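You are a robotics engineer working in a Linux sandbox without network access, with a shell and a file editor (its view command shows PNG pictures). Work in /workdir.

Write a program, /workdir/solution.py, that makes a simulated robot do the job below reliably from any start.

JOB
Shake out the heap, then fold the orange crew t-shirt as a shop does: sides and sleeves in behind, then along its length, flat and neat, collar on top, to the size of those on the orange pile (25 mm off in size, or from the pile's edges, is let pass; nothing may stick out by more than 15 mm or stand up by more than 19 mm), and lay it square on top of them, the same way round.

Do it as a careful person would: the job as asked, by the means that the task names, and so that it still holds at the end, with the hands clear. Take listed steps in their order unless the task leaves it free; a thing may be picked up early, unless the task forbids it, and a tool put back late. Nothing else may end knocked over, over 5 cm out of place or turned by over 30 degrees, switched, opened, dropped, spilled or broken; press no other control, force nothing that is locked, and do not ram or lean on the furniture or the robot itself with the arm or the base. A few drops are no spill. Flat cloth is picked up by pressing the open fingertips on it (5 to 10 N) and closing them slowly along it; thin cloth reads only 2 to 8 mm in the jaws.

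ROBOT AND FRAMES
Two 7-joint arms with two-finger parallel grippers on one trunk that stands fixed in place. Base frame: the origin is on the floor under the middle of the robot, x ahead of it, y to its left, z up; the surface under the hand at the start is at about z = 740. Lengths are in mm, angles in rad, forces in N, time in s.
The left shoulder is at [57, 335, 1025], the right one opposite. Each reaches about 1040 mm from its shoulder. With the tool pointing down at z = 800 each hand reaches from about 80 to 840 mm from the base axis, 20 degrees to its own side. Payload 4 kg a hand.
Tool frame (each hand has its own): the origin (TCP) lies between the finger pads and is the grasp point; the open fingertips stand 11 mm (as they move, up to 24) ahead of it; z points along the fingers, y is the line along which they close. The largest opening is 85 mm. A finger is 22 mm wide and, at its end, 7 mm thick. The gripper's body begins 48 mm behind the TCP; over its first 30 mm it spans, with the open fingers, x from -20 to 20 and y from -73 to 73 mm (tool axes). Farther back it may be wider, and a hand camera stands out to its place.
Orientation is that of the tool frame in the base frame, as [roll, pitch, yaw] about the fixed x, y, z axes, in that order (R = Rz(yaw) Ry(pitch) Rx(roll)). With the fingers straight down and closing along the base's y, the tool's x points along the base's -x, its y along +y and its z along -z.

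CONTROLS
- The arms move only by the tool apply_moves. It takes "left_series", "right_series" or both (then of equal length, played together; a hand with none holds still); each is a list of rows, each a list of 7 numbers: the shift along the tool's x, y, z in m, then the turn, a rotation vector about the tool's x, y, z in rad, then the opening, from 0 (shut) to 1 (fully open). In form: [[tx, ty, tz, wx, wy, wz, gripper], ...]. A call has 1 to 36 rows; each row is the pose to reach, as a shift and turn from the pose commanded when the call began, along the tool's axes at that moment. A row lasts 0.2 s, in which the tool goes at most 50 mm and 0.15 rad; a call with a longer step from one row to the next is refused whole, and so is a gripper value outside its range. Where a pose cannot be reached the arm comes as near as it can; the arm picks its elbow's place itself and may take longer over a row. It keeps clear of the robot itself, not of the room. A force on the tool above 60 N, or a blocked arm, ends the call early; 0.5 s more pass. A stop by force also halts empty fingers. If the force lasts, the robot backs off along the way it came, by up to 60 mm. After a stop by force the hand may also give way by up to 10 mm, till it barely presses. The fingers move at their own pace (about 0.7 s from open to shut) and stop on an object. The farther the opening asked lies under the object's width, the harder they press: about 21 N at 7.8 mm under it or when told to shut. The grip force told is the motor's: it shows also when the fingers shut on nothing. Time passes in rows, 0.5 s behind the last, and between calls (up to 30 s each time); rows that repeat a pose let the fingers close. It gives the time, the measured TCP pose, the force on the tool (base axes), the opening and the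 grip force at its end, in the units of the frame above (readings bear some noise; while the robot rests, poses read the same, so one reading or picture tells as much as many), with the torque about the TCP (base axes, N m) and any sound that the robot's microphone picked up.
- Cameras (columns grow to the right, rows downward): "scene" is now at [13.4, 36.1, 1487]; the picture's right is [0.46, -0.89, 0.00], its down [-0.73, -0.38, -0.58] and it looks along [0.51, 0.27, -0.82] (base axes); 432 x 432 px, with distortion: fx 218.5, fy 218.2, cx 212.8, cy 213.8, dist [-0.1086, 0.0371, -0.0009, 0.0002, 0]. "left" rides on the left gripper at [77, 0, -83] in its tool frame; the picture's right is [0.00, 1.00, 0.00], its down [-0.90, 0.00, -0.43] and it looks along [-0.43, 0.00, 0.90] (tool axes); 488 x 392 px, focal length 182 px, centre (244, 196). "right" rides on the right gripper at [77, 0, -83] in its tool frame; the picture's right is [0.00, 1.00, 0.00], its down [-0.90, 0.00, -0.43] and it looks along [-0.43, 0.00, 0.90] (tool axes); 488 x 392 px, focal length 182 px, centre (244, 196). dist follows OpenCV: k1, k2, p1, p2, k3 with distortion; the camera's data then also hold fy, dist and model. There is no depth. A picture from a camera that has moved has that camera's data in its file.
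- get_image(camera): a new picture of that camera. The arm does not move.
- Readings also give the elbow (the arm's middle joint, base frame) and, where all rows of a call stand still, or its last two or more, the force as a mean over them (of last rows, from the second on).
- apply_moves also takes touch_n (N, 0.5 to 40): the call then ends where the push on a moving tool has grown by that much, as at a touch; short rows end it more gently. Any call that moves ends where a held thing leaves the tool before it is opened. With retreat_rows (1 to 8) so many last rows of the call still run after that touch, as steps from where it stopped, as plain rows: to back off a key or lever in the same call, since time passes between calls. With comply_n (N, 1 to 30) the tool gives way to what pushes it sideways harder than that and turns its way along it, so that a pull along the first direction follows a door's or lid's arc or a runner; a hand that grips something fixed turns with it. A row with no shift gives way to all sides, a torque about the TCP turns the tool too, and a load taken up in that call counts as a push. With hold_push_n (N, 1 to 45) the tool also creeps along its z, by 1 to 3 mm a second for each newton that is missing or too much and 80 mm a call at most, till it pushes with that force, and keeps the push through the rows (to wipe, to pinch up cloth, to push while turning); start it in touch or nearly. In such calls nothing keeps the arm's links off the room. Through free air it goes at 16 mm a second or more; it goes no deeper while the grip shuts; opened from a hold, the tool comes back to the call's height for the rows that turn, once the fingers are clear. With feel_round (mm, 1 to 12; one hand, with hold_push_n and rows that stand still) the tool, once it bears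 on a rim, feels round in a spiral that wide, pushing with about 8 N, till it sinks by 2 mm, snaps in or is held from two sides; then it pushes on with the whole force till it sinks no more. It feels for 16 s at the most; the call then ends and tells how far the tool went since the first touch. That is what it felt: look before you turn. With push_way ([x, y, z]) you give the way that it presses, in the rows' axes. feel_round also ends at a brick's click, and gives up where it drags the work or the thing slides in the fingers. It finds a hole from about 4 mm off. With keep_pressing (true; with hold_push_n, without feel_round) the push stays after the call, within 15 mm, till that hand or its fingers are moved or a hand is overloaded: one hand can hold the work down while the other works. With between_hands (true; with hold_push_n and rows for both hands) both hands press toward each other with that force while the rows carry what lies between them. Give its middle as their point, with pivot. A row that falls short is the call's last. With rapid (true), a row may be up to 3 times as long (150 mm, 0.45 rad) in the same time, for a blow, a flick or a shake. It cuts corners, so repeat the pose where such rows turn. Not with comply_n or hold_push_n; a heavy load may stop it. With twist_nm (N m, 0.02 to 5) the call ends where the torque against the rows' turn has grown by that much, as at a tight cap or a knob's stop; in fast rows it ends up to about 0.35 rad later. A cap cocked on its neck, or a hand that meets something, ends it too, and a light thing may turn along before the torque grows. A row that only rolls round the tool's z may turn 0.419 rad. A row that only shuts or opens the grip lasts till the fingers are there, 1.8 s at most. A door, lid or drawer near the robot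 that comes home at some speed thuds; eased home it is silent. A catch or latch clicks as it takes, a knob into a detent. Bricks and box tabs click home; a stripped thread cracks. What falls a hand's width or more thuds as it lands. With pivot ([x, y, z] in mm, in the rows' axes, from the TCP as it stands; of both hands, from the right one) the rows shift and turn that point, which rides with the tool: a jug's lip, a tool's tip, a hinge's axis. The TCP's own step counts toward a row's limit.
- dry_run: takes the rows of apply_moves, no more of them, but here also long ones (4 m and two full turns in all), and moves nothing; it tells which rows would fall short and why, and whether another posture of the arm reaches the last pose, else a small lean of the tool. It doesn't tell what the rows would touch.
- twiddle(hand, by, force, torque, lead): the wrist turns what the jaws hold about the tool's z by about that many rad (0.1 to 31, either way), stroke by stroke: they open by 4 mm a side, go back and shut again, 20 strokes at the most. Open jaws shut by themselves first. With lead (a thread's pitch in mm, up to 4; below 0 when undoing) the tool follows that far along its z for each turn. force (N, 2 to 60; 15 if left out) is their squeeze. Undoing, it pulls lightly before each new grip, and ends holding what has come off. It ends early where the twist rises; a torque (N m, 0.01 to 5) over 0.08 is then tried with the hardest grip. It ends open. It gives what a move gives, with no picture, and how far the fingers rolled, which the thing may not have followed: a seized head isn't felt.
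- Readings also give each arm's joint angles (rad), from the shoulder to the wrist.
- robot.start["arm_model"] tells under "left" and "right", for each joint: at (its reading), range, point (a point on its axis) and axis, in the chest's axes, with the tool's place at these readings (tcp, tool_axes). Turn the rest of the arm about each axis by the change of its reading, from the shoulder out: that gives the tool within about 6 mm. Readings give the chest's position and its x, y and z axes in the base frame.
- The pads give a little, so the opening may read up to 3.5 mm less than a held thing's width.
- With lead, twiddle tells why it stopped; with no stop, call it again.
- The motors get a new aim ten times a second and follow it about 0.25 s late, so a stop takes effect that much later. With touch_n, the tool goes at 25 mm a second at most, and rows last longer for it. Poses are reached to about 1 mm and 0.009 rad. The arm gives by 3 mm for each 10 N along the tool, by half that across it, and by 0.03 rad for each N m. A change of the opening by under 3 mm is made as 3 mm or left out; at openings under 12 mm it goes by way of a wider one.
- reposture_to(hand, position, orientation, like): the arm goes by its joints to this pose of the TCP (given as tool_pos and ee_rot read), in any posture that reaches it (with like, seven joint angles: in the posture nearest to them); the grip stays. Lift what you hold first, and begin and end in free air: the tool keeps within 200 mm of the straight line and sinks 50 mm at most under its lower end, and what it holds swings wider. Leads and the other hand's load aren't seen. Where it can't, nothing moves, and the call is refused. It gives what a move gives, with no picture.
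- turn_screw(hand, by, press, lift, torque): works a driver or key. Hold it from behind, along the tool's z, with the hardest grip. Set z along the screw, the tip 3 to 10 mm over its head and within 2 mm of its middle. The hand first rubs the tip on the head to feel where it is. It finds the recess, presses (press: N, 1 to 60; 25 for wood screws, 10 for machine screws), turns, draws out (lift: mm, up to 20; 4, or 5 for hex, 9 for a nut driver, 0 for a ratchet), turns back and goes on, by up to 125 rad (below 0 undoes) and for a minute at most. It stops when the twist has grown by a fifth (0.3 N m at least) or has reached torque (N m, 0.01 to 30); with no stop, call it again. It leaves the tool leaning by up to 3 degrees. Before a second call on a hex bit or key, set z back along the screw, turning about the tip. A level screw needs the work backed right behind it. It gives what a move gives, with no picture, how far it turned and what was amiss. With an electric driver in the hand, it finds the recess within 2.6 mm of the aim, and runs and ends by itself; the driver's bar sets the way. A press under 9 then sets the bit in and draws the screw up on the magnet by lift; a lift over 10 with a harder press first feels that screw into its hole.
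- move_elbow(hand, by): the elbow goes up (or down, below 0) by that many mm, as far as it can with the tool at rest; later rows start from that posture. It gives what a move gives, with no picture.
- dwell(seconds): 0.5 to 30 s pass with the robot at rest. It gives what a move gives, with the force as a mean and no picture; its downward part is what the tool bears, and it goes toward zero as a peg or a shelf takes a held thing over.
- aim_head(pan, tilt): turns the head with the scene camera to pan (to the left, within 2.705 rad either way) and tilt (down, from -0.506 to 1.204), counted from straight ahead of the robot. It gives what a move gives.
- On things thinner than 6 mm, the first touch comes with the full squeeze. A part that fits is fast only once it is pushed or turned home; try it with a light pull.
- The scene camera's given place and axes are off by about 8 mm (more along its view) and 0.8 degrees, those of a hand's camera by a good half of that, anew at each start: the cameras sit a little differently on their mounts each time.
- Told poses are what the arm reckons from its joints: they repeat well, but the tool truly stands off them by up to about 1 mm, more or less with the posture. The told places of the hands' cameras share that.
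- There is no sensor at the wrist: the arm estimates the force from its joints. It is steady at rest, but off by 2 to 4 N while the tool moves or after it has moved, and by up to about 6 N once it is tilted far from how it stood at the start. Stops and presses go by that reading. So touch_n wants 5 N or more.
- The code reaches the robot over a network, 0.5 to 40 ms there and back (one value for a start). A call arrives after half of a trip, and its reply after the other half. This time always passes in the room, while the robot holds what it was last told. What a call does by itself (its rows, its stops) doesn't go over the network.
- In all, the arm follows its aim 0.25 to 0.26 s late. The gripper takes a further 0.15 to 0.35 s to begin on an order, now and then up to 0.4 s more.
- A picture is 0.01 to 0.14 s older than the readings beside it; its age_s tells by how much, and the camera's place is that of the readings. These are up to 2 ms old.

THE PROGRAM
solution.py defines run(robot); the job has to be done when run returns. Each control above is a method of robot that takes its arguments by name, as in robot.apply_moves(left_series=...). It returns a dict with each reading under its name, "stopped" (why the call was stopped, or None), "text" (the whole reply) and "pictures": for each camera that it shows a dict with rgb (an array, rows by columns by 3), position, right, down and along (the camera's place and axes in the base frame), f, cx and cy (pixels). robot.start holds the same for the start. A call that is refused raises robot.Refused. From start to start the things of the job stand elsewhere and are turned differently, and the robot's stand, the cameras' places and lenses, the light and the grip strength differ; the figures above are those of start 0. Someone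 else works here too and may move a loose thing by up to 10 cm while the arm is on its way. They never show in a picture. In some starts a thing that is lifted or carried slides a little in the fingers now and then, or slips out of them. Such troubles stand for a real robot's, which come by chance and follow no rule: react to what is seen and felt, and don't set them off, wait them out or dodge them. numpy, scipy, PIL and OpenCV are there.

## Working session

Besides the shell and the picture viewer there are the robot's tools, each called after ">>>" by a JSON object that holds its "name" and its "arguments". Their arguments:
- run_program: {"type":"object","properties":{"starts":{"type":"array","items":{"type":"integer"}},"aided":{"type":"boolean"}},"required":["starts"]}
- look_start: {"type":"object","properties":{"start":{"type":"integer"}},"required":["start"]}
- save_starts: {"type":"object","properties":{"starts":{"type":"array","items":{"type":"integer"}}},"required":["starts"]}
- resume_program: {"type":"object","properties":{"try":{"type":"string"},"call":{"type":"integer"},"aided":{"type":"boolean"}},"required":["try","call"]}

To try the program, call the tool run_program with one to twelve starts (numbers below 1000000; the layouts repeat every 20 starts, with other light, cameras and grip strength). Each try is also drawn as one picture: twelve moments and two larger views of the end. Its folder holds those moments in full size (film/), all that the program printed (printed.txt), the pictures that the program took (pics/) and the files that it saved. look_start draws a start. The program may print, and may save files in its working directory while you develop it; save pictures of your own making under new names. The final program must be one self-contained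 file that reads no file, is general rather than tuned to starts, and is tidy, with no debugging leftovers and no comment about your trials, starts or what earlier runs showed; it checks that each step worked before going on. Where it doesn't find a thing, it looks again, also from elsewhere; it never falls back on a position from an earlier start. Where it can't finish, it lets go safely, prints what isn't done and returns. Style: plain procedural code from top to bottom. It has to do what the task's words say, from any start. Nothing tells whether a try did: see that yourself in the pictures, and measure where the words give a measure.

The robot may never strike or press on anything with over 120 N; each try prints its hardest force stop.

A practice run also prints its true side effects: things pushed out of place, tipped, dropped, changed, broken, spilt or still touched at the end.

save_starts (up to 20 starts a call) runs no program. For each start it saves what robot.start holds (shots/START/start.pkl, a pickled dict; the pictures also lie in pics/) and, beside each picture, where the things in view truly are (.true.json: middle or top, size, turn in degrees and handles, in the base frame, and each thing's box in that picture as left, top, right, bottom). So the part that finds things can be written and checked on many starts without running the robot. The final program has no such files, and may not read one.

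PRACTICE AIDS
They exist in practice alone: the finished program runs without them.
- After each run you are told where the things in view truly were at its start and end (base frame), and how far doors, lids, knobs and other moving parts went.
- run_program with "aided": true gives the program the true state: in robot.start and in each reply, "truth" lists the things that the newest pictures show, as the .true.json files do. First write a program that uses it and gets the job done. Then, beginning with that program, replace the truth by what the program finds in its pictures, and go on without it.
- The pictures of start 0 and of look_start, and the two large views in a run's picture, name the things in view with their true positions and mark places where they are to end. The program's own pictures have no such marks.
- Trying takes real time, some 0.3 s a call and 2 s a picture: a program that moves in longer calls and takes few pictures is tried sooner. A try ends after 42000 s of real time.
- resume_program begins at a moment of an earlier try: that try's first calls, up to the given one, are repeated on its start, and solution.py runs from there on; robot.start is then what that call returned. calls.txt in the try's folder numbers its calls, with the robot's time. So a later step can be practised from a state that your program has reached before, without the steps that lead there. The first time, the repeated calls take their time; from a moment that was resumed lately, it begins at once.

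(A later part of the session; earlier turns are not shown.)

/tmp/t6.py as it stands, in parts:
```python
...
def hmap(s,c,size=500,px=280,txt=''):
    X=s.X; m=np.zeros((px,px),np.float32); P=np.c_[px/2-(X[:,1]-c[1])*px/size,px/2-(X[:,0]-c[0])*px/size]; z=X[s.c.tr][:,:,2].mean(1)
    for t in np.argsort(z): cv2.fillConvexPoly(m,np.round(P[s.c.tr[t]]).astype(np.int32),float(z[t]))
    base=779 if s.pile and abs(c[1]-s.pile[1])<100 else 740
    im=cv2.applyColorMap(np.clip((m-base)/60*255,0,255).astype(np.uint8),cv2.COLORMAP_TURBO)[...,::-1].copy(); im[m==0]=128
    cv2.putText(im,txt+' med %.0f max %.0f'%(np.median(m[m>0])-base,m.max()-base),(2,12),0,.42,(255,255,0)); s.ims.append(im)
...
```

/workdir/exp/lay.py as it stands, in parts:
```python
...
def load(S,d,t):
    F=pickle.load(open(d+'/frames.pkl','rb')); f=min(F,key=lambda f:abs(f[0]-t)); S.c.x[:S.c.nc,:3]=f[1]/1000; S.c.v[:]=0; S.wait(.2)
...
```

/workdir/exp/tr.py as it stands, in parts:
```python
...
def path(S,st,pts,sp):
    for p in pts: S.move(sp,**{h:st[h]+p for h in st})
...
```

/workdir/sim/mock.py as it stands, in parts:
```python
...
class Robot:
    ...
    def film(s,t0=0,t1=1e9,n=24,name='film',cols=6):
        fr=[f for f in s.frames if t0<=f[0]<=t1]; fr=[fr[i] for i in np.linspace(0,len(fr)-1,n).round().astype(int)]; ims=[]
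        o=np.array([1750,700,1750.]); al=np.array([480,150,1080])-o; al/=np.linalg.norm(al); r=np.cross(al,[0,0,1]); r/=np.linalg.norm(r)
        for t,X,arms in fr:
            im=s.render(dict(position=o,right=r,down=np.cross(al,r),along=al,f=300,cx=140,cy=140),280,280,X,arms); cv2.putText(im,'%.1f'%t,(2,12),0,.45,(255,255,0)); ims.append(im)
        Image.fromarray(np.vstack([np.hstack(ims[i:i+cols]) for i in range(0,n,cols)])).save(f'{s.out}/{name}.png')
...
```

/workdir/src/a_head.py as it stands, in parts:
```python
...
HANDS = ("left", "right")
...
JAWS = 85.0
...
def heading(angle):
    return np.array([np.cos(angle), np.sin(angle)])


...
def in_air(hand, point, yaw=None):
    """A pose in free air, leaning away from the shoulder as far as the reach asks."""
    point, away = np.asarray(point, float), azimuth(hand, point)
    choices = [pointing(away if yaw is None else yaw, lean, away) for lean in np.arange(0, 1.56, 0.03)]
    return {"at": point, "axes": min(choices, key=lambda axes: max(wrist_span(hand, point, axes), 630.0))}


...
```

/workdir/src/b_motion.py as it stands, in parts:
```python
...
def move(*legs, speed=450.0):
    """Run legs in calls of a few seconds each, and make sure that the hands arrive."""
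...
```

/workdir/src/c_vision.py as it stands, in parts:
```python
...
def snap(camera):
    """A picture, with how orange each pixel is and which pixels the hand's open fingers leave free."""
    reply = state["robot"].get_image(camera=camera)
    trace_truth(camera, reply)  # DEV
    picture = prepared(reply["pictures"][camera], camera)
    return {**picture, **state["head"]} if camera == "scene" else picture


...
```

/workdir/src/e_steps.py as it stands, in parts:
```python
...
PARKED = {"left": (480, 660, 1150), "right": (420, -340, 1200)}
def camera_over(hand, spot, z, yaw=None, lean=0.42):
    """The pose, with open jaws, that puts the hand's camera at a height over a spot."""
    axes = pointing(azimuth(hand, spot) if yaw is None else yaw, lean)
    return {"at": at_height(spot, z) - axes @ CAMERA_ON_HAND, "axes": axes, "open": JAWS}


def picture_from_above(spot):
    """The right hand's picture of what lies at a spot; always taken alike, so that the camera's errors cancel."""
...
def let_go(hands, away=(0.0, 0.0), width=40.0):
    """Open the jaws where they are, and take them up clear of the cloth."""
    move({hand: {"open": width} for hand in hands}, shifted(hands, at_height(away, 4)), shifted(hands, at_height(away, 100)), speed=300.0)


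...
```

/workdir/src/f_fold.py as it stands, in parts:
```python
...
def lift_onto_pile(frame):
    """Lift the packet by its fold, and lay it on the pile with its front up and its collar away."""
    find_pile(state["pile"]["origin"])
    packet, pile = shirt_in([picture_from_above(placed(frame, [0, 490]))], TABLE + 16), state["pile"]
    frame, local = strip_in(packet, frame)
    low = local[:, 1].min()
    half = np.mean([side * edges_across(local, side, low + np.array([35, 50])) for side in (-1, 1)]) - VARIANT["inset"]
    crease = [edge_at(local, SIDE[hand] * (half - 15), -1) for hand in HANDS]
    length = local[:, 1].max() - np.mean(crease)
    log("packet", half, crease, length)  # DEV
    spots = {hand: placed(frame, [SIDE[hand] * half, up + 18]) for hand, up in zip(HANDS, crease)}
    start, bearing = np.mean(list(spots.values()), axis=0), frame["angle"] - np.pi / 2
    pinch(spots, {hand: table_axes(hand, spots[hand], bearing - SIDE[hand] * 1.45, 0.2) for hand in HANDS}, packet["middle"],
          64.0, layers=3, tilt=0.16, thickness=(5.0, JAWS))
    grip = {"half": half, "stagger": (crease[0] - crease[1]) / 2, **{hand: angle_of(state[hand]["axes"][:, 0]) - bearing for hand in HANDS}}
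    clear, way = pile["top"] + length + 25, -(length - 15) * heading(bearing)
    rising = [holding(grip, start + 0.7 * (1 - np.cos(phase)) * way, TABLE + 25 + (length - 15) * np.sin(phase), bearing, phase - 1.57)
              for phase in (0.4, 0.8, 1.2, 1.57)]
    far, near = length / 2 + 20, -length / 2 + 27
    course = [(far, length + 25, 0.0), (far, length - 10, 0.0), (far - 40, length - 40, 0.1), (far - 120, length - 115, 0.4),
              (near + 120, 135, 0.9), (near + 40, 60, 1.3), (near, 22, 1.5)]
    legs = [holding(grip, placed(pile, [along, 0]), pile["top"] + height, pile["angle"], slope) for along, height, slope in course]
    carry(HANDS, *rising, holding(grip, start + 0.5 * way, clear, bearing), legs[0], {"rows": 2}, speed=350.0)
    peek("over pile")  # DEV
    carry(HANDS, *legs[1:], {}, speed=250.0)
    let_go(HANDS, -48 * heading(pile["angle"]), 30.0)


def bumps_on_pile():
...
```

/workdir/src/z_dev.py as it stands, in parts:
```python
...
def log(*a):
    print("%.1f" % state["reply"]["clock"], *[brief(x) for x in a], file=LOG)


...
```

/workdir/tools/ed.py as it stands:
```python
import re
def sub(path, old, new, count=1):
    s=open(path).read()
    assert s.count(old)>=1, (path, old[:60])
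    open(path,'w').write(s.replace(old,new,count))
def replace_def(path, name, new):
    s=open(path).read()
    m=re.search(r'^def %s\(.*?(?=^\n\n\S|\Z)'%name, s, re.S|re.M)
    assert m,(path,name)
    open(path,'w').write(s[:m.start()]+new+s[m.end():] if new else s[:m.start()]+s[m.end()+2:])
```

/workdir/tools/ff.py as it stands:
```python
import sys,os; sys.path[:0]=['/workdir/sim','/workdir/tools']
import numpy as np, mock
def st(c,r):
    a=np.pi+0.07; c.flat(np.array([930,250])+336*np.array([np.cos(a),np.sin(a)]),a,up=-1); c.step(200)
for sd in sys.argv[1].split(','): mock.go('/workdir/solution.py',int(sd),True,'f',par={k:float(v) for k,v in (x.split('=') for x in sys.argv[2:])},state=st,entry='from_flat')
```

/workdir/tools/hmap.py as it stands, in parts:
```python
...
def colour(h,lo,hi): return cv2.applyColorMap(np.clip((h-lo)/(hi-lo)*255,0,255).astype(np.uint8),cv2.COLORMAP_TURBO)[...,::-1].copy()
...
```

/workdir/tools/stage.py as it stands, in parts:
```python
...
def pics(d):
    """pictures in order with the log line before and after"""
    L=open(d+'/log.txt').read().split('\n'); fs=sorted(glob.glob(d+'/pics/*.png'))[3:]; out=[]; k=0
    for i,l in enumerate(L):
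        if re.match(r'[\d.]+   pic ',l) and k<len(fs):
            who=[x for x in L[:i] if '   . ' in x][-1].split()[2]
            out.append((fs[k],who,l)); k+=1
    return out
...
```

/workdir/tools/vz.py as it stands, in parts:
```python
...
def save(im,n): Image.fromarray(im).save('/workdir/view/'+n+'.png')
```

```bash
cd /workdir && cat src/e_steps.py; cat tools/hmap.py
```

```text
# ---------------------------------------------------------------- handling cloth

LAYER = 2.0
PARKED = {"left": (480, 660, 1150), "right": (420, -340, 1200)}


def camera_over(hand, spot, z, yaw=None, lean=0.42):
    """The pose, with open jaws, that puts the hand's camera at a height over a spot."""
    axes = pointing(azimuth(hand, spot) if yaw is None else yaw, lean)
    return {"at": at_height(spot, z) - axes @ CAMERA_ON_HAND, "axes": axes, "open": JAWS}


def picture_from_above(spot):
    """The right hand's picture of what lies at a spot; always taken alike, so that the camera's errors cancel."""
    poses = {"right": camera_over("right", spot - [30, 0], 1230, 0.0, 0.15)}
    if spot[1] > 0:
        poses["left"] = {**in_air("left", PARKED["left"]), "open": JAWS}
    move(poses, {}, speed=650.0)
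    return snap("right")


def look():
    """Take the empty hands up, and find the shirt with their cameras."""
    poses = {"left": camera_over("left", (345, 380), 1400, 0.0, 0.41), "right": camera_over("right", (400, 60), 1300, 0.7)}
    poses = {hand: poses[hand] for hand in HANDS if not holds(hand)}
    move(poses, {}, speed=650.0)
    pictures = [snap(hand) for hand in poses]
    shirt = {**shirt_in(pictures), "picture": pictures[0]}
    if shirt["area"] > 165000 and not state["head"]:
        adjust_head_camera(shirt)
    for hand in poses:
        untwist(hand)
    return shirt


def pressing(hand, spot, level, axes, width, force):
    """The pose in which fingertips that have just been set down at a level press with about a force."""
    excess = state["reply"][hand + "_wrist_force"][2] - force
    return tips_on(spot, max(level + np.clip(excess / 3.3, -3.0, 10.0), TABLE + 1.0) - 1.0, axes, width)


def press_and_shut(spots, axes, width, layers, force):
    """Set the open fingertips on the cloth, close them along it and lift a little."""
    level = TABLE + LAYER * layers - 2.5
    above = {hand: {**tips_on(spots[hand], level + 70, axes[hand], width), "open": width} for hand in spots}
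    above.update({hand: in_air(hand, PARKED[hand]) for hand in HANDS if hand not in spots and not holds(hand)})
    move(above, {}, {**{hand: tips_on(spots[hand], level, axes[hand], width) for hand in spots}, "speed": 200.0}, speed=650.0)
    down = {hand: pressing(hand, spots[hand], level, axes[hand], width / 2, force)["at"] for hand in spots}
    move({hand: {"at": down[hand] - 3 * np.cross(axes[hand][:, 1], UP), "open": 0.6 * width} for hand in spots},
         {hand: {"at": down[hand], "open": 0.0} for hand in spots})
    move({"rows": 3}, shifted(spots, 25 * UP))


def pinch(spots, axes, inward, width, layers=2, force=8.0, tilt=0.0, thickness=(1.0, JAWS)):
    """Pinch the cloth at a spot for each hand, till it has a thickness in the jaws.

    With too little a hand tries again harder and farther in, with too much more lightly.
    With a tilt, the outer finger stands lower than the inner one, and scoops up the edge.
    """
    closing = {hand: axes[hand][:, 1] * np.sign(axes[hand][:2, 1] @ (inward - spots[hand])) for hand in spots}
    axes = {hand: rotation(tilt * np.cross(closing[hand], UP)) @ axes[hand] for hand in spots}
    wanting, effort = list(spots), 0
    for attempt in (1, 2, 3):
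        again = {hand: spots[hand] + 8 * max(effort, 0) * unit(inward - spots[hand]) for hand in wanting}
        log("pinch", again, width * 1.22 ** effort)  # DEV
        press_and_shut(again, axes, min(width * 1.22 ** effort, JAWS), layers, force + 2 * effort)
        got = {hand: state["reply"][hand + "_gripper_width"] for hand in spots}
        wanting = [hand for hand in spots if not thickness[0] < got[hand] < thickness[1]]
        if not wanting or attempt == 3:
            break
        if any(holds(hand) for hand in wanting):
            spread_out(wanting, TABLE + LAYER * layers, width, 40)
        effort += 1 if got[wanting[0]] <= thickness[0] else -1
    if not all(holds(hand) for hand in spots):
        let_go(list(spots))
        raise Setback("the fingers closed on nothing")


def let_go(hands, away=(0.0, 0.0), width=40.0):
    """Open the jaws where they are, and take them up clear of the cloth."""
    move({hand: {"open": width} for hand in hands}, shifted(hands, at_height(away, 4)), shifted(hands, at_height(away, 100)), speed=300.0)


def spread_out(hands, level, width=52.0, rise=100):
    """Let go by opening the fingertips while they press, which draws the pinched cloth flat again."""
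    spots = {hand: fingertips(hand)[:2] for hand in hands}
    move({hand: tips_on(spots[hand], level, state[hand]["axes"]) for hand in hands}, speed=150.0)
    down = {hand: pressing(hand, spots[hand], level, state[hand]["axes"], width / 2, 6.0) for hand in hands}
    move(down, {hand: {"open": width} for hand in hands}, {hand: {"at": down[hand]["at"] + rise * UP} for hand in hands}, speed=300.0)


def shake(hands, times):
    carry(hands, *[shifted(hands, -110 * UP), shifted(hands, 0 * UP)] * times, {"rows": 2}, speed=600.0)


def abreast(middle, z, span, bearing):
    """Both hands in the air, span apart, across a bearing."""
    poses = {hand: in_air(hand, at_height(middle + SIDE[hand] * span / 2 * heading(bearing + np.pi / 2), z + 20), bearing + state["yaws"][hand])
             for hand in HANDS}
    return {hand: {**pose, "at": pose["at"] - 20 * UP - tips_ahead(5) * pose["axes"][:, 2]} for hand, pose in poses.items()}


def fingertips(hand):
    return state[hand]["at"] + tips_ahead(5) * state[hand]["axes"][:, 2]


def hands_apart():
    return distance(fingertips("left"), fingertips("right"))


# ---------------------------------------------------------------- shaking out

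HANGING_HEIGHT = 1545.0
# For each hand: where it lets the shirt hang, the way it then draws it, and where the other hand waits.
DRAWING = {"left": ((590, 100), 1.6, (480, -260)), "right": ((450, 255), -0.42, (520, 640))}


def take_lowest_point(hand):
    """Hang and shake the shirt from one hand, trail it onto the table, and pinch its end with the other.

    Gives the length of cloth between the hands.
    """
    other = OTHER[hand]
    spot, bearing, aside = DRAWING[hand]
    spot, way = np.array(spot, float), heading(bearing)
    legs = [shifted([hand], 80 * UP), {hand: in_air(hand, at_height(spot, 1150)), other: in_air(other, at_height(aside, 1080))}]
    if holds(other):
        legs += [{other: {"open": JAWS}}]
    carry([hand], *legs, {hand: in_air(hand, at_height(spot, HANGING_HEIGHT))}, speed=600.0)
    for arm in HANDS:
        untwist(arm)
    shake([hand], 2)
    picture = snap("scene")
    across = heading(angle_of(spot - picture["position"][:2]) + np.pi / 2)
    length = np.clip(HANGING_HEIGHT - hanging_in(picture, state[hand]["at"], across)["outline"][:, 1].min(), 380, 740)
    log("hang", hand, length)  # DEV
    for again in (False, True):
        trail = [{hand: in_air(hand, at_height(spot + gone * way, TABLE + length - sunk))} for gone, sunk in ((50, 5), (200, 80), (420, 175))]
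        trail[-1][other] = camera_over(other, spot + 185 * way - 110 * heading(azimuth(other, spot)), 1140)
        back = [{other: in_air(other, at_height(aside, 1080))}, {hand: in_air(hand, at_height(spot, TABLE + length + 150)), "rows": 7}]
        carry([hand], *back * again, *trail, {}, speed=400.0)
        tip = tip_of(shirt_in([snap(other)])["outline"], -way, 18)
        trailing = distance(tip, fingertips(hand)[:2])
        length = fingertips(hand)[2] - TABLE + 0.65 * trailing
        log("trail", trailing, length)  # DEV
        if trailing > 130:
            break
        length -= 70
    if not within_reach(other, tip) or trailing < 100:
        raise Setback("the end of the shirt is out of reach")
    axes = table_axes(other, tip, bearing)
    if other == "left":  # turned about, so that its wrist has room to turn with the shirt later
        move({other: {"axes": pointing(1.2)}}, speed=650.0)
        axes = table_axes(other, tip, bearing - 0.25) @ rotation(np.pi * UP)
    state["yaws"][other] = np.pi / 2 if other == "left" else 0.0
    pinch({other: tip}, {other: axes}, tip + 100 * way, 50.0)
    return length


def raise_between(slack, taut):
    """Lift the shirt between both hands, stretch it from a slack span till it pulls, and shake it.

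    Gives the span, and how far the shirt hangs down.
    """
    middle, z = np.array([540.0, 340.0]), 1430.0
    carry(HANDS, shifted(HANDS, 70 * UP), abreast(middle, 1130, min(slack, hands_apart() + 100), 0.0),
          abreast(middle, z, slack, 0.0), {}, speed=550.0)
    play(waypoints([abreast(middle, z, taut, 0.0)], 50.0), touch_n=6.0)
    span = hands_apart() - 14 * bool(state["reply"]["stopped"])
    log("span", slack, taut, span)  # DEV
    wide, low = abreast(middle, z, span, 0.0), abreast(middle, z - 110, span, 0.0)
    carry(HANDS, wide, low, wide, low, wide, {"rows": 2}, speed=600.0)
    return span, z - hanging_in(snap("scene"), at_height(middle, z), np.array([0.0, 1.0]))["outline"][:, 1].min()


def lay_down(span, depth):
    """Lower the hanging shirt till it touches and draw it out flat, turning so that its collar comes near.

    The left hand lets go; the right one holds on, just above the pile's height.
    """
    anchor, reach = np.array([376.0, 595.0]), min(depth, 430)
    course = [(-50, depth + 35, -0.2), (-35, depth - 10, -0.24), (55, depth - 40, -0.43),
              (0.5 * reach, 0.55 * depth, -0.66), (reach - 110, 125, -0.68), (reach, 62, -0.68)]
    legs = [abreast(anchor + gone * heading(bearing) - 138 * heading(bearing + np.pi / 2), TABLE + height, span, bearing)
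            for gone, height, bearing in course]
    corner = legs[-1]["left"]["at"][:2] + tips_ahead(5) * legs[-1]["left"]["axes"][:2, 2]
    legs[-1]["left"] = tips_on(corner, TABLE + 25, table_axes("left", corner, state["yaws"]["left"] - 0.68))
    carry(HANDS, {**legs[0], "rows": 7}, {"rows": 2})
    peek("lay")  # DEV
    carry(HANDS, *legs[1:-1], {**legs[-1], "speed": 250.0}, speed=350.0)
    spread_out(["left"], TABLE + 5)


def lay_from_far_ends(hand):
    """From a hold at any point, find far ends of the shirt by hanging it, and lay it out between two of them."""
    for _ in range(3):
        length = take_lowest_point(hand)
        hand = OTHER[hand]
        if length > 610:
            break
    span, depth = raise_between(min(length - 60, 650), min(length + 110, 720))
    log("depth", depth)  # DEV
    lay_down(span, np.clip(depth, 300, 620))


def take_with(hand, spot, inward):
    other = OTHER[hand]
    move({other: in_air(other, PARKED[other]), hand: in_air(hand, at_height(spot, 1000))}, speed=650.0)
    pinch({hand: spot}, {hand: table_axes(hand, spot, angle_of(spot - inward))}, inward, 50.0, layers=3)
    state["yaws"][hand] = 0.0


def take_anywhere(shirt, bearing=None):
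    """Pinch the outline where it lies toward a bearing, or else where it sticks out farthest."""
    rim = np.array([point for point in shirt["outline"] if any(within_reach(hand, point) for hand in HANDS)])
    if not len(rim):
        raise Setback("the shirt is out of reach")
    rays = rim - shirt["middle"]
    lengths = np.linalg.norm(rays, axis=1)
    best = np.argmax(lengths if bearing is None else rays @ heading(bearing) / lengths)
    spot = tip_of(rim[np.linalg.norm(rim - rim[best], axis=1) < 60], unit(rays[best]), 20)
    take_with("right" if distance(spot, SHOULDER["right"][:2]) < 880 else "left", spot, shirt["middle"])


def lies_on_diagonal(shirt, fit):
    """Whether the shirt lies flat and face down, but for one corner of the hem that is folded over its back."""
    if fit["score"] < 850 or fit["ink"] > 300 or abs(wrapped(fit["angle"] - np.pi / 2 - 0.08)) > 0.25 or not holds("right"):
        return False
    crease = edge_line(unplaced(fit, shirt["outline"]), -1, (120, 380))
    log("crease", crease, np.polyval(crease, 247), unplaced(fit, fingertips("right")[:2]))  # DEV
    return abs(np.polyval(crease, 247)) < 45 and abs(crease[0] + 1.04) < 0.25


def shake_out():
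    """Open the shirt out until it lies on its diagonal; gives it and the pattern's place."""
    while True:
        held = [hand for hand in HANDS if holds(hand)]
        if held:
            lay_from_far_ends(held[0])
        shirt = look()
        fit = fit_pattern(shirt)
        log_fit(fit, shirt)  # DEV
        if lies_on_diagonal(shirt, fit) or held and MOCK:
            return shirt, fit
        check_time()
        if not holds("right"):
            state["tries"] += 1
            take_anywhere(shirt, None if shirt["area"] < 100000 else np.pi + 0.9 * (-1) ** state["tries"])
"""hmap.py NAME DIR... : end state with a stereo height map"""
import sys,glob,re,os; sys.path[:0]=['/workdir/tools']
import numpy as np, cv2, vz
from stage import pics
def sweep(ps,X,Y,zs,sig=5):
    cs=[]
    for z in zs:
        g=[]
        for p in ps:
            uv=np.nan_to_num(vz.project(p,np.stack([X,Y,np.full_like(X,z)],-1)),nan=-9).astype(np.float32)
            a=cv2.remap(p['g'],uv[...,0],uv[...,1],cv2.INTER_CUBIC); g.append(a)
        B=lambda a: cv2.GaussianBlur(a,(0,0),sig)
        cs.append(B(g[0]*g[1])/np.sqrt(B(g[0]**2)*B(g[1]**2)+1e-9))
    cs=np.array(cs); k=np.clip(cs.argmax(0),1,len(zs)-2)
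    c0,c1,c2=(np.take_along_axis(cs,(k+o)[None],0)[0] for o in (-1,0,1))
    return zs[k]+(zs[1]-zs[0])*np.clip(0.5*(c0-c2)/np.minimum(c0-2*c1+c2,-1e-6),-1,1),c1
def prep(f):
    p=vz.load(f); g=np.log(p['rgb'].astype(np.float32).sum(-1)+30); g=cv2.GaussianBlur(g,(0,0),0.6)-cv2.GaussianBlur(g,(0,0),2.0)
    p['g']=g/np.sqrt(cv2.GaussianBlur(g*g,(0,0),2.5)+2e-5); return p
def colour(h,lo,hi): return cv2.applyColorMap(np.clip((h-lo)/(hi-lo)*255,0,255).astype(np.uint8),cv2.COLORMAP_TURBO)[...,::-1].copy()
if __name__=='__main__':
  rows=[]
  for d in sys.argv[2:]:
    if not os.path.exists(d+'/film.png'): continue
    P=pics(d); fin=[f for f,w,l in P if w.startswith('finale') and f.endswith('right.png')]
    if len(fin)<2: continue
    ox,oy,a=map(float,re.findall(r'pile \{origin=\[([-\d.]+),([-\d.]+)\] angle=([-\d.]+)',open(d+'/log.txt').read())[-1])
    U,V=np.meshgrid(np.arange(250,-250,-1.5),np.arange(215,-215,-1.5),indexing='ij')
    X=ox+np.cos(a)*U-np.sin(a)*V; Y=oy+np.sin(a)*U+np.cos(a)*V
    ps=[prep(f) for f in fin[:2]]
    h,c=sweep(ps,X,Y,np.arange(716,850,3.0),6)
    uv=np.nan_to_num(vz.project(ps[0],np.stack([X,Y,cv2.medianBlur(h.astype(np.float32),5)],-1)),nan=-9).astype(np.float32)
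    im=cv2.remap(ps[0]['rgb'],uv[...,0],uv[...,1],cv2.INTER_CUBIC); o=(im[...,0].astype(int)-im[...,2])>40
    inner=cv2.erode(o.astype(np.uint8),np.ones((13,13),np.uint8))>0
    tab=np.median(h[(~cv2.dilate(o.astype(np.uint8),np.ones((21,21),np.uint8)).astype(bool))&(c>0.5)]) if np.any(c>0.5) else 0
    print(d,'table %.0f'%tab,'top pct 5/50/95/99.5',np.round(np.percentile(h[inner],[5,50,95,99.5])),'corr %.2f'%np.median(c[inner]))
    hc=colour(h,np.median(h[inner])-25,np.median(h[inner])+25); hc[c<0.3]=0
    for q in (im,hc): cv2.rectangle(q,(int(72/1.5),int(64/1.5)),(int(358/1.5),int(436/1.5)),(0,255,255),1)
    cv2.putText(im,d[-3:],(5,14),0,.5,(255,255,255)); rows.append(np.vstack([im,hc]))
  vz.save(np.hstack(rows),sys.argv[1])
```

```bash
cd /workdir && python3 - <<'E'
import sys; sys.path[:0]=['tools']
from ed import *
replace_def('src/e_steps.py','picture_from_above','''def picture_from_above(spot):
    """The right hand's picture of what lies at a spot; always taken alike, so that the camera's errors cancel."""
    move({"left": {**in_air("left", PARKED["left"]), "open": JAWS}, "right": camera_over("right", spot - [30, 0], 1230, 0.0, 0.15)}, {}, speed=650.0)
    return snap("right")
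''')
sub('src/f_fold.py','''    let_go(HANDS, -48 * heading(pile["angle"]), 30.0)
''','''    let_go(HANDS, -48 * heading(pile["angle"]), 30.0)
    move({"left": in_air("left", (450, 250, 1100))}, speed=650.0)
''')
s=open('tools/hmap.py').read()
s=s.replace("fin=[f for f,w,l in P if w.startswith('finale') and f.endswith('right.png')]","fin=[f for f,w,l in P if (w.startswith('finale') or 'bumps_on' in w) and f.endswith('right.png')]\n    if 'bumps_on' in ''.join(w for f,w,l in P): fin=fin[:2] if os.environ.get('FIRST') else fin[-2:]")
open('tools/hmap.py','w').write(s)
E
cat tools/stage.py | head -40; ./build.sh; (VAR=1 timeout 500 python3 tools/ff.py 3 > /tmp/ff3.txt 2>&1 &) ; VAR=6 timeout 500 python3 tools/ff.py 2 > /tmp/ff2.txt 2>&1; sleep 15; tail -3 /tmp/ff2.txt /tmp/ff3.txt; python3 tools/clr.py local/f_3; python3 tools/clr.py local/f_2
```

```text
"""stage.py NAME COLS N x0 x1 y0 y1 res DIR... : ortho crop of the N-th left picture after the first diagonal look"""
import sys,glob,re,os; sys.path[:0]=['/workdir/tools']
import numpy as np, cv2, vz
def pics(d):
    """pictures in order with the log line before and after"""
    L=open(d+'/log.txt').read().split('\n'); fs=sorted(glob.glob(d+'/pics/*.png'))[3:]; out=[]; k=0
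    for i,l in enumerate(L):
        if re.match(r'[\d.]+   pic ',l) and k<len(fs):
            who=[x for x in L[:i] if '   . ' in x][-1].split()[2]
            out.append((fs[k],who,l)); k+=1
    return out
if __name__=='__main__':
    n,c,who,cam,idx=sys.argv[1],int(sys.argv[2]),sys.argv[3],sys.argv[4],int(sys.argv[5]); x0,x1,y0,y1,res,z=map(float,sys.argv[6:12]); ims=[]
    for d in sys.argv[12:]:
        if not os.path.exists(d+'/film.png'): continue
        f=[f for f,w,l in pics(d) if re.search(who,w) and f.endswith(cam+'.png')]
        if not -len(f)<=idx<len(f): continue
        f=f[idx]; im=vz.ortho(vz.load(f),z,x0,x1,y0,y1,res,True).copy()
        cv2.putText(im,f.split('start')[-1].replace('/pics',''),(30,26),0,.5,(255,255,255)); ims.append(im)
    while len(ims)%c: ims.append(ims[0]*0)
    vz.save(np.vstack([np.hstack(ims[i:i+c]) for i in range(0,len(ims),c)]),n)
21.5:67 22.0:61 24.5:66 25.0:51 25.5:50
20.5:48 21.0:65 21.5:64 22.0:66 22.5:66 23.0:58 23.5:45 24.0:36tail: option used in invalid context -- 3
```

```bash
cd /workdir && tail -n 3 /tmp/ff2.txt; tail -n 3 /tmp/ff3.txt; grep -v " pic " local/f_3/log.txt | cut -c1-260 | tail -n 62; cat tools/clr.py | head -30
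```

```text
22.5   . press_and_shut<pinch 9 | l [861,473,770] F[0, 0, 7] w38.0 lag3 q[-0.3, 1.1, -0.2, 1.0, 0.4, 0.4, -0.2] | r [396,531,768] F[0, 0, 6] w38.0 lag4 q[1.2, 1.4, -0.0, 0.7, 0.0, 0.2, -0.0]  t18
23.4   . press_and_shut<pinch 2 | l [860,473,771] F[0, 0, 16] w1.9 lag5 q[-0.3, 1.1, -0.2, 1.0, 0.4, 0.4, -0.2] | r [395,530,769] F[0, 0, 16] w1.9 lag5 q[1.2, 1.3, -0.0, 0.7, 0.0, 0.2, -0.0]  t20
24.7   . press_and_shut<pinch 4 | l [860,473,790] F[0, 0, 0] w1.9 lag1 q[-0.3, 1.1, -0.2, 1.0, 0.3, 0.5, -0.2] | r [395,530,788] F[0, 0, 0] w1.9 lag1 q[1.2, 1.3, -0.0, 0.7, 0.0, 0.2, -0.0]  t23
24.7 follow [-1.19,4.69,-0.15] 69 83 132
27.2   . swing_over<fold_over 10 | l [870,263,790] F[0, 0, 0] w1.9 lag0 q[-0.0, 1.1, -0.2, 1.0, 0.4, 0.5, -0.2] | r [423,175,787] F[0, 0, 0] w1.9 lag0 q[1.0, 0.8, 0.2, 1.6, -0.5, 0.4, -1.0]  t27
27.2 follow [-0.25,5.71,-0.75] 69 81 132
27.2 short {left=[-10,0.00] right=[1.60,0.04]} [-9,-8,-10,-10,-11,-10,-10,-9,-7.31,-4.75,-1.31,2.73,4.36,5.69,4.98]
27.9   . fold_over<fold_left_side 1 | l [870,263,784] F[0, 0, 0] w1.9 lag0 q[-0.0, 1.1, -0.2, 1.0, 0.4, 0.5, -0.2] | r [423,175,780] F[0, 0, 0] w1.9 lag0 q[1.0, 0.8, 0.2, 1.6, -0.5, 0.4, -1.0]  t29
29.3   . let_go<fold_over 4 | l [873,225,881] F[0, 0, 0] w24.0 lag2 q[0.0, 1.0, -0.3, 0.9, 0.4, 0.7, -0.2] | r [426,137,878] F[0, 0, 0] w24.0 lag2 q[1.0, 0.6, 0.3, 1.6, -0.5, 0.6, -1.0]  t32
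31.2   . look<fold_and_lay 7 | l [308,380,1292] F[0, 0, 0] w85.0 lag1 q[-0.5, -0.3, -0.0, 1.4, -0.2, 1.7, 0.4] | r [372,37,1192] F[0, 0, 0] w85.0 lag1 q[1.1, 0.1, 0.2, 1.4, 0.1, 1.3, -0.2]  t33
31.2 strip [[-136,-137,-139,-139,-141,-141,-139],[97,102,104,112,117,123,130]] 5.92 659
31.2 pinch {left=[881,329] right=[896,142]} 60
33.5   . press_and_shut<pinch 9 | l [874,331,767] F[0, 0, 3] w60.0 lag2 q[-0.1, 1.3, -0.2, 0.6, 0.1, 0.9, 0.0] | r [884,134,766] F[0, 0, 3] w60.0 lag2 q[0.5, 1.4, 0.1, 0.5, -0.4, 0.3, 0.3]  t35
34.4   . press_and_shut<pinch 2 | l [872,331,771] F[0, 0, 16] w2.9 lag5 q[-0.1, 1.3, -0.2, 0.6, 0.1, 0.9, 0.0] | r [881,132,769] F[0, 0, 16] w2.9 lag5 q[0.5, 1.4, 0.0, 0.6, -0.4, 0.3, 0.3]  t37
35.7   . press_and_shut<pinch 4 | l [872,331,790] F[0, 0, 0] w2.9 lag1 q[-0.1, 1.3, -0.2, 0.6, 0.1, 1.0, 0.0] | r [881,132,788] F[0, 0, 0] w2.9 lag1 q[0.5, 1.4, 0.1, 0.6, -0.4, 0.3, 0.3]  t40
35.7 follow [4.31,6.39,0.32] 68 96 96
39.0   . swing_over<fold_over 14 | l [396,306,803] F[0, 0, 0] w2.9 lag0 q[-0.8, 0.9, -0.9, 2.0, 0.3, 0.8, 2.0] | r [391,100,803] F[0, 0, 0] w2.9 lag0 q[0.4, 0.9, -0.5, 1.6, -0.1, 0.7, 1.7]  t47
39.0 follow [1.54,4.27,-0.25] 40 64 96
39.0 short {left=[-8,0.02] right=[-11,0.01]} [-2.71,-9,-10,-10,-11,-11,-10,-12,nan,nan]
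39.7   . fold_over<fold_length 1 | l [396,306,796] F[0, 0, 0] w2.9 lag0 q[-0.8, 0.9, -0.9, 2.0, 0.4, 0.8, 2.0] | r [391,100,796] F[0, 0, 0] w2.9 lag0 q[0.4, 0.9, -0.5, 1.6, -0.1, 0.7, 1.7]  t49
41.2   . let_go<fold_over 4 | l [358,304,893] F[0, 0, 0] w24.0 lag2 q[-1.0, 0.7, -1.1, 2.0, 0.2, 1.0, 2.0] | r [353,98,894] F[0, 0, 0] w24.0 lag2 q[0.4, 0.7, -0.6, 1.6, -0.1, 0.8, 1.6]  t52
43.9   . picture_from_above<find_pile 11 | l [480,660,1150] F[0, 0, 0] w84.5 lag1 q[-0.9, 0.4, -0.4, 1.1, 0.2, 1.4, -0.1] | r [512,-313,1136] F[0, 0, 0] w84.5 lag0 q[0.1, 0.2, 0.0, 1.3, -0.0, 1.4, -0.0]  t58
43.9 pile {origin=[604,-313] angle=-0.00 size=[346,271] top=779}
45.6   . picture_from_above<lift_onto_pile 6 | l [480,660,1150] F[0, 0, 0] w84.5 lag0 q[-0.9, 0.4, -0.4, 1.1, 0.2, 1.4, -0.1] | r [338,208,1136] F[0, 0, 0] w84.5 lag1 q[1.1, 0.8, -0.2, 0.4, 0.3, 1.9, -1.1]  t62
45.6 strip [[-138,-146,-153,-157,-155,-150,-129],[156,167,175,177,167,148,147]] 304 644
45.6 packet 130 [304,320] 333
45.6 pinch {left=[587,361] right=[593,100]} 64
48.1   . press_and_shut<pinch 10 | l [588,365,766] F[0, 0, 4] w64.0 lag3 q[-0.6, 1.1, -0.8, 1.3, 0.5, 1.1, 1.1] | r [596,96,766] F[0, 0, 4] w64.0 lag3 q[0.4, 1.3, -0.6, 0.7, 0.3, 1.2, 0.8]  t68
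49.0   . press_and_shut<pinch 2 | l [589,366,767] F[0, 0, 3] w2.2 lag1 q[-0.6, 1.1, -0.8, 1.3, 0.5, 1.1, 1.1] | r [597,95,770] F[0, 0, 15] w2.2 lag4 q[0.4, 1.3, -0.6, 0.7, 0.3, 1.3, 0.8]  t70
50.3   . press_and_shut<pinch 4 | l [589,366,790] F[0, 0, 0] w2.2 lag1 q[-0.6, 1.1, -0.8, 1.3, 0.5, 1.1, 1.1] | r [597,95,790] F[0, 0, 0] w2.2 lag1 q[0.4, 1.2, -0.6, 0.7, 0.3, 1.3, 0.8]  t74
51.0   . spread_out<pinch 1 | l [589,366,772] F[0, 0, 0] w2.2 lag1 q[-0.6, 1.1, -0.8, 1.3, 0.5, 1.1, 1.1] | r [597,95,772] F[0, 0, 0] w2.2 lag1 q[0.4, 1.3, -0.6, 0.7, 0.3, 1.3, 0.8]  t75
52.4   . spread_out<pinch 3 | l [589,366,806] F[0, 0, 0] w64.0 lag2 q[-0.6, 1.0, -0.8, 1.3, 0.5, 1.2, 1.1] | r [596,96,806] F[0, 0, 0] w64.0 lag1 q[0.4, 1.2, -0.6, 0.7, 0.3, 1.3, 0.8]  t79
52.4 pinch {left=[581,355] right=[587,105]} 78
53.7   . press_and_shut<pinch 4 | l [583,358,763] F[0, 0, 8] w78.1 lag4 q[-0.6, 1.1, -0.8, 1.4, 0.5, 1.0, 1.1] | r [589,102,763] F[0, 0, 8] w78.1 lag4 q[0.4, 1.3, -0.6, 0.7, 0.3, 1.2, 0.8]  t82
54.6   . press_and_shut<pinch 2 | l [584,360,767] F[0, 0, 4] w2.6 lag1 q[-0.6, 1.1, -0.8, 1.4, 0.5, 1.1, 1.1] | r [590,101,770] F[0, 0, 15] w4.1 lag4 q[0.4, 1.2, -0.6, 0.7, 0.3, 1.2, 0.8]  t84
55.9   . press_and_shut<pinch 4 | l [584,360,790] F[0, 0, 0] w2.6 lag1 q[-0.6, 1.0, -0.8, 1.4, 0.5, 1.1, 1.1] | r [590,101,790] F[0, 0, 0] w4.1 lag1 q[0.4, 1.2, -0.6, 0.7, 0.3, 1.3, 0.8]  t87
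56.6   . spread_out<pinch 1 | l [584,360,772] F[0, 0, 0] w2.6 lag1 q[-0.6, 1.1, -0.8, 1.4, 0.5, 1.1, 1.1] | r [590,101,772] F[0, 0, 0] w4.1 lag1 q[0.4, 1.2, -0.6, 0.7, 0.3, 1.2, 0.8]  t89
58.0   . spread_out<pinch 3 | l [584,360,806] F[0, 0, 0] w64.0 lag2 q[-0.6, 1.0, -0.8, 1.4, 0.5, 1.1, 1.1] | r [590,101,806] F[0, 0, 0] w64.0 lag1 q[0.4, 1.2, -0.6, 0.7, 0.3, 1.3, 0.8]  t92
58.0 pinch {left=[576,349] right=[581,110]} 95
59.3   . press_and_shut<pinch 4 | l [577,352,761] F[0, 0, 10] w85.0 lag4 q[-0.6, 1.1, -0.8, 1.4, 0.5, 1.0, 1.1] | r [583,108,761] F[0, 0, 10] w85.0 lag4 q[0.4, 1.3, -0.6, 0.8, 0.3, 1.2, 0.8]  t95
60.2   . press_and_shut<pinch 2 | l [578,354,767] F[0, 0, 5] w2.0 lag1 q[-0.6, 1.1, -0.8, 1.4, 0.5, 1.0, 1.1] | r [584,106,768] F[0, 0, 11] w2.0 lag3 q[0.4, 1.2, -0.6, 0.8, 0.3, 1.2, 0.8]  t97
61.5   . press_and_shut<pinch 4 | l [578,354,789] F[0, 0, 0] w2.0 lag1 q[-0.6, 1.0, -0.8, 1.4, 0.5, 1.1, 1.1] | r [584,106,790] F[0, 0, 0] w2.0 lag1 q[0.4, 1.2, -0.6, 0.7, 0.3, 1.3, 0.8]  t100
64.2   . lift_onto_pile<fold_and_lay 11 | l [457,294,1167] F[0, 0, 0] w2.0 lag3 q[-1.0, 0.2, -1.2, 1.4, 0.0, 1.5, 1.2] | r [474,22,1151] F[0, 0, 0] w2.0 lag3 q[0.2, 0.3, -0.6, 1.3, 0.1, 1.2, 0.7]  t106
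66.7   . lift_onto_pile<fold_and_lay 10 | l [772,-169,1148] F[0, 0, 0] w2.0 lag0 q[0.6, 0.7, 0.0, 1.3, 0.1, -0.4, 0.5] | r [774,-444,1147] F[0, 0, 0] w2.0 lag0 q[-0.5, 0.6, -0.5, 1.1, 0.2, 0.8, 1.4]  t110
66.7 over pile
70.0   . lift_onto_pile<fold_and_lay 14 | l [455,-177,825] F[0, 0, 0] w2.0 lag0 q[0.7, 0.9, -0.3, 1.3, 0.2, 0.7, 0.4] | r [473,-446,825] F[0, 0, 0] w2.0 lag0 q[-0.7, 0.7, -0.4, 1.8, 0.2, 0.8, 1.6]  t116
71.5   . let_go<lift_onto_pile 4 | l [407,-177,923] F[0, 0, 0] w30.0 lag2 q[0.7, 0.7, -0.3, 1.4, 0.2, 0.9, 0.3] | r [424,-446,922] F[0, 0, 0] w30.0 lag2 q[-0.8, 0.4, -0.5, 1.8, 0.1, 1.0, 1.7]  t119
73.0   . lift_onto_pile<fold_and_lay 5 | l [450,246,1098] F[0, 0, 0] w30.0 lag4 q[0.2, 0.2, 0.0, 1.5, -0.0, 1.5, 0.0]  t122
74.7   . picture_from_above<bumps_on_pile 6 | l [480,659,1150] F[0, 0, 0] w85.0 lag1 q[-0.4, 0.4, 0.4, 1.1, -0.2, 1.4, 0.1] | r [511,-254,1136] F[0, 0, 0] w85.0 lag1 q[-0.1, 0.3, -0.4, 1.3, 0.2, 1.5, -0.3]  t126
75.6   . picture_from_above<bumps_on_pile 2 | l [480,660,1150] F[0, 0, 0] w85.0 lag0 q[-0.4, 0.4, 0.4, 1.1, -0.2, 1.4, 0.1] | r [511,-372,1136] F[0, 0, 0] w85.0 lag1 q[-0.4, 0.2, -0.4, 1.3, 0.1, 1.4, 0.0]  t127
75.6 heights [779,800,834,847]
75.6 bumps [[-140,25,47],[-144,72,47],[-50,70,47],[-148,-63,47]]
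76.9   . pat_flat<fold_and_lay 4 | r [465,-288,866] F[0, 0, 0] w22.0 lag1 q[-0.2, 0.5, -0.4, 1.9, 0.2, 0.8, -0.2]  t130
79.6   . pat_flat<fold_and_lay 11 | r [553,-243,865] F[0, 0, 0] w22.0 lag2 q[-0.0, 0.7, -0.4, 1.6, 0.3, 0.9, -0.2]  t136
82.3   . pat_flat<fold_and_lay 11 | r [456,-375,863] F[0, 0, 0] w22.0 lag2 q[-0.3, 0.5, -0.3, 1.9, 0.2, 0.8, -0.2]  t142
83.6   . picture_from_above<bumps_on_pile 4 | l [480,660,1150] F[0, 0, 0] w85.0 lag0 q[-0.4, 0.4, 0.4, 1.1, -0.2, 1.4, 0.1] | r [511,-254,1136] F[0, 0, 0] w85.0 lag1 q[-0.1, 0.3, -0.4, 1.3, 0.1, 1.5, -0.3]  t144
84.5   . picture_from_above<bumps_on_pile 2 | l [480,660,1150] F[0, 0, 0] w85.0 lag0 q[-0.4, 0.4, 0.4, 1.1, -0.2, 1.4, 0.1] | r [511,-372,1136] F[0, 0, 0] w85.0 lag1 q[-0.4, 0.2, -0.3, 1.3, 0.1, 1.4, 0.0]  t146
84.5 heights [781,801,829,847]
84.5 bumps [[-141,37,46],[-141,82,46],[-139,-10,44],[-165,-118,44]]
85.4   . picture_from_above<overhang 2 | l [480,660,1150] F[0, 0, 0] w85.0 lag0 q[-0.4, 0.4, 0.4, 1.1, -0.2, 1.4, 0.1] | r [511,-314,1136] F[0, 0, 0] w85.0 lag0 q[-0.2, 0.2, -0.4, 1.3, 0.1, 1.4, -0.1]  t148
85.4 END 46 [20,67,45,35]
87.5   . finale<fold_and_lay 8 | l [544,88,887] F[0, 0, 0] w85.0 lag1 q[-0.2, 0.7, -0.4, 1.9, -1.0, 0.6, 2.0]  t152
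import sys,pickle; sys.path[:0]=['/workdir/sim']
import kin, numpy as np
fr=pickle.load(open(sys.argv[1]+'/frames.pkl','rb'))
print(' '.join('%.1f:%d'%(t,kin.clearance(a['left'][0],a['right'][0])['arms']) for t,X,a in fr if kin.clearance(a['left'][0],a['right'][0])['arms']<70))
```

```bash
cd /workdir && cat tools/looks.py | head -30; ls -d runs/013_*; grep -l END runs/013_*/log.txt; grep -h "pic right" runs/013_start148/log.txt | tail -n 2 | cut -c1-600
```

```text
"""looks.py NAME DIR... : ortho views of every look (left+right pair) with fit overlay; mock truth beside it"""
import sys,glob,re,os; sys.path[:0]=['/workdir/sim','/workdir/tools']
import numpy as np, cv2, vz
from PIL import Image
def prog():
    g={}; exec(''.join(open(f).read() for f in sorted(glob.glob('/workdir/src/[a-g]_*.py'))),g); return g
G=prog(); RES=2.6; X1,Y1=1060,860
P=lambda p:np.round(np.stack([(Y1-np.asarray(p)[...,1])/RES,(X1-np.asarray(p)[...,0])/RES],-1)).astype(np.int32)
def pile_of(d):
    m=re.search(r'pile \{origin=\[(.*?),(.*?)\] angle=(.*?) size=\[(.*?),(.*?)\]',open(d+'/log.txt').read()); v=list(map(float,m.groups()))
    return dict(origin=np.array(v[:2]),angle=v[2],size=np.array(v[3:]),top=779.)
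def pairs(d):
    fs=sorted(glob.glob(d+'/pics/*_left.png'))
    for f in fs:
        n=int(os.path.basename(f).split('_')[0]); r=f'{d}/pics/{n+1:03d}_right.png'
        if n and os.path.exists(r): yield f,r
def panel(d,f,r,truth=True):
    ps=[G['prepared'](vz.load(x),c) for x,c in((f,'left'),(r,'right'))]; G['state']['pile']=pile_of(d)
    im=vz.ortho(ps[0],744,150,X1,-130,Y1,RES,False).copy()
    try:
        sh=G['shirt_in'](ps); fit=G['fit_pattern'](sh)
        for p,m in zip(P(G['placed'](fit,G['EDGE'])),fit['met']): cv2.circle(im,tuple(map(int,p)),1,(0,255,0) if m>.5 else(0,0,255),-1)
        t='%.0f ink%.0f a%.0f'%(fit['score'],fit['ink'],sh['area']/1000)
    except Exception as e: t=str(e)[:20]
    cv2.putText(im,d[-5:]+' '+os.path.basename(f)[:3]+' '+t,(2,12),0,.45,(255,255,0)); out=[im]
    if truth and os.path.exists(f[:-4]+'.npy'):
        import pins
        global S
        if 'S' not in globals(): S=pins.Sim()
        X=np.load(f[:-4]+'.npy').astype(float); H,W=im.shape[:2]; c=(X1-H*RES/2,Y1-W*RES/2)
runs/013_start148
runs/013_start149
runs/013_start150
runs/013_start151
runs/013_start152
runs/013_start153
runs/013_start154
runs/013_start155
runs/013_start156
runs/013_start157
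runs/013_start158
runs/013_start159
169.7   pic right {centre=[656,-210,791] corners=[[481,-107,798],[501,-351,797],[836,-342,769],[798,-56,793]] top_z=813 own_corners=[[769,-71,787],[783,-308,787],[742,-184,797],[730,-231,789]] lies_open=0.32 neck=[841,-208,781]} {centre=[684,-198,769] size=[286,372,20] yaw=-79 tilt=0 foot_top_z=[760,779]} {centre=[698,-184,749] size=[286,372,20] yaw=-82 tilt=0 foot_top_z=[736,762]}
171.2   pic right {centre=[656,-210,791] corners=[[481,-107,798],[501,-351,797],[836,-342,769],[798,-56,793]] top_z=813 own_corners=[[769,-71,787],[783,-308,787],[742,-184,797],[730,-231,789]] lies_open=0.32 neck=[841,-208,781]} {centre=[684,-198,769] size=[286,372,20] yaw=-79 tilt=0 foot_top_z=[760,779]} {centre=[698,-184,749] size=[286,372,20] yaw=-82 tilt=0 foot_top_z=[736,762]}
```

```bash
cd /workdir && cat > /tmp/th.py <<'E'
import sys,glob,re,os,time; sys.path[:0]=['/workdir/tools']
import numpy as np, vz
from stage import pics
g={}; exec(''.join(open(f).read() for f in sorted(glob.glob('/workdir/src/[a-g]_*.py'))),g)
for d in sorted(glob.glob('runs/013_*')):
    if not os.path.exists(d+'/film.png'): continue
    P=pics(d); fin=[f for f,w,l in P if w.startswith('finale') and f.endswith('right.png')]
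    if len(fin)<2: continue
    ox,oy,a=map(float,re.findall(r'pile \{origin=\[([-\d.]+),([-\d.]+)\] angle=([-\d.]+)',open(d+'/log.txt').read())[-1])
    ps=[g['prepared'](vz.load(f),'right') for f in fin[:2]]
    g['state']['pile']=dict(origin=np.array([ox,oy]),angle=a,top=779.,size=np.array([352,273.]))
    it=iter(ps); g['picture_from_above']=lambda s: next(it); g['log']=lambda *a: print('  ',[np.round(x).tolist() if not isinstance(x,str) else x for x in a])
    t=time.time(); print(d,[l for f,w,l in P if f==fin[0]][0].split('top_z=')[1][:4],[np.round(p['position']).tolist() for p in ps]); g['bumps_on_pile'](); print('  t',round(time.time()-t,2))
E
python3 /tmp/th.py
```

```text
runs/013_start148 819  [[646.0, -138.0, 1228.0], [646.0, -258.0, 1228.0]]
   ['heights', [779.0, 801.0, 811.0, 835.0]]
   ['bumps', [[-165.0, 72.0, 34.0], [64.0, 118.0, 16.0], [10.0, 113.0, 14.0], [27.0, -7.0, 12.0]]]
  t 0.14
runs/013_start149 816  [[595.0, -248.0, 1230.0], [596.0, -368.0, 1229.0]]
   ['heights', [790.0, 800.0, 811.0, 847.0]]
   ['bumps', [[-148.0, -28.0, 47.0], [-160.0, 50.0, 45.0], [-147.0, 106.0, 30.0], [-102.0, -79.0, 29.0]]]
  t 0.13
runs/013_start155 818  [[506.0, -136.0, 1228.0], [506.0, -255.0, 1228.0]]
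   ['heights', [797.0, 807.0, 820.0, 823.0]]
   ['bumps', [[24.0, -22.0, 16.0], [-3.0, 80.0, 16.0], [17.0, 118.0, 12.0], [9.0, 40.0, 12.0]]]
  t 0.12
runs/013_start156 818  [[532.0, -180.0, 1229.0], [533.0, -301.0, 1229.0]]
   ['heights', [789.0, 801.0, 813.0, 824.0]]
   ['bumps', [[-165.0, 77.0, 23.0], [-165.0, 30.0, 22.0], [45.0, 63.0, 14.0], [62.0, 17.0, 14.0]]]
  t 0.13
runs/013_start158 817  [[520.0, -155.0, 1229.0], [520.0, -275.0, 1229.0]]
   ['heights', [793.0, 805.0, 815.0, 846.0]]
   ['bumps', [[-165.0, -16.0, 41.0], [3.0, -100.0, 13.0], [79.0, 44.0, 12.0], [-45.0, 110.0, 10.0]]]
  t 0.12
runs/013_start159 817  [[567.0, -161.0, 1231.0], [567.0, -281.0, 1231.0]]
   ['heights', [794.0, 805.0, 815.0, 847.0]]
   ['bumps', [[-165.0, 5.0, 42.0], [-165.0, 59.0, 42.0], [5.0, 118.0, 16.0], [39.0, -30.0, 12.0]]]
  t 0.12
```

```bash
cd /workdir && cat > /tmp/th2.py <<'E'
import sys,glob,re,os,time; sys.path[:0]=['/workdir/tools']
import numpy as np, vz, cv2
from stage import pics
from hmap import colour
g={}; exec(''.join(open(f).read() for f in sorted(glob.glob('/workdir/src/[a-g]_*.py'))),g)
pixels,at_height,placed=g['pixels'],g['at_height'],g['placed']
def heights(pictures,places,levels,mode):
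    B=lambda im,w: cv2.GaussianBlur(im,(0,0),w)
    if mode==0: grains=[p['shade']-B(p['shade'],2) for p in pictures]
    else: grains=[p['shade']-g['gaussian_filter1d'](p['shade'],2,axis=1) for p in pictures]
    grains=[x/np.sqrt(B(x**2,2.5)+2e-5) for x in grains]
    L=[]
    for z in levels:
        a,b=(cv2.remap(x,*pixels(p,at_height(places,z)),cv2.INTER_CUBIC) for x,p in zip(grains,pictures))
        L.append(B(a*b,5)/np.sqrt(B(a*a,5)*B(b*b,5)+1e-9))
    return B(cv2.medianBlur(levels[np.argmax(L,axis=0)].astype(np.float32),5),2),np.max(L,axis=0)
cols=[]
for d in sorted(glob.glob('runs/013_*')):
    if not os.path.exists(d+'/film.png'): continue
    P=pics(d); fin=[f for f,w,l in P if w.startswith('finale') and f.endswith('right.png')]
    if len(fin)<2: continue
    ox,oy,a=map(float,re.findall(r'pile \{origin=\[([-\d.]+),([-\d.]+)\] angle=([-\d.]+)',open(d+'/log.txt').read())[-1])
    ps=[g['prepared'](vz.load(f),'right') for f in fin[:2]]
    pile=dict(origin=np.array([ox,oy]),angle=a)
    pl=placed(pile,np.stack(np.meshgrid(np.arange(210,-230,-1.5),np.arange(170,-170,-1.5),indexing='ij'),-1))
    ims=[cv2.remap(ps[0]['rgb'],*pixels(ps[0],at_height(pl,802)),cv2.INTER_CUBIC)]
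    for mode in (0,1):
        h,c=heights(ps,pl,779+np.arange(-10,70,2.),mode); im=colour(h,780,830); im[c<0.4]=0; ims.append(im)
    cols.append(np.vstack(ims))
vz.save(np.hstack(cols),'th')
E
python3 /tmp/th2.py
```

```text
(no output)
```

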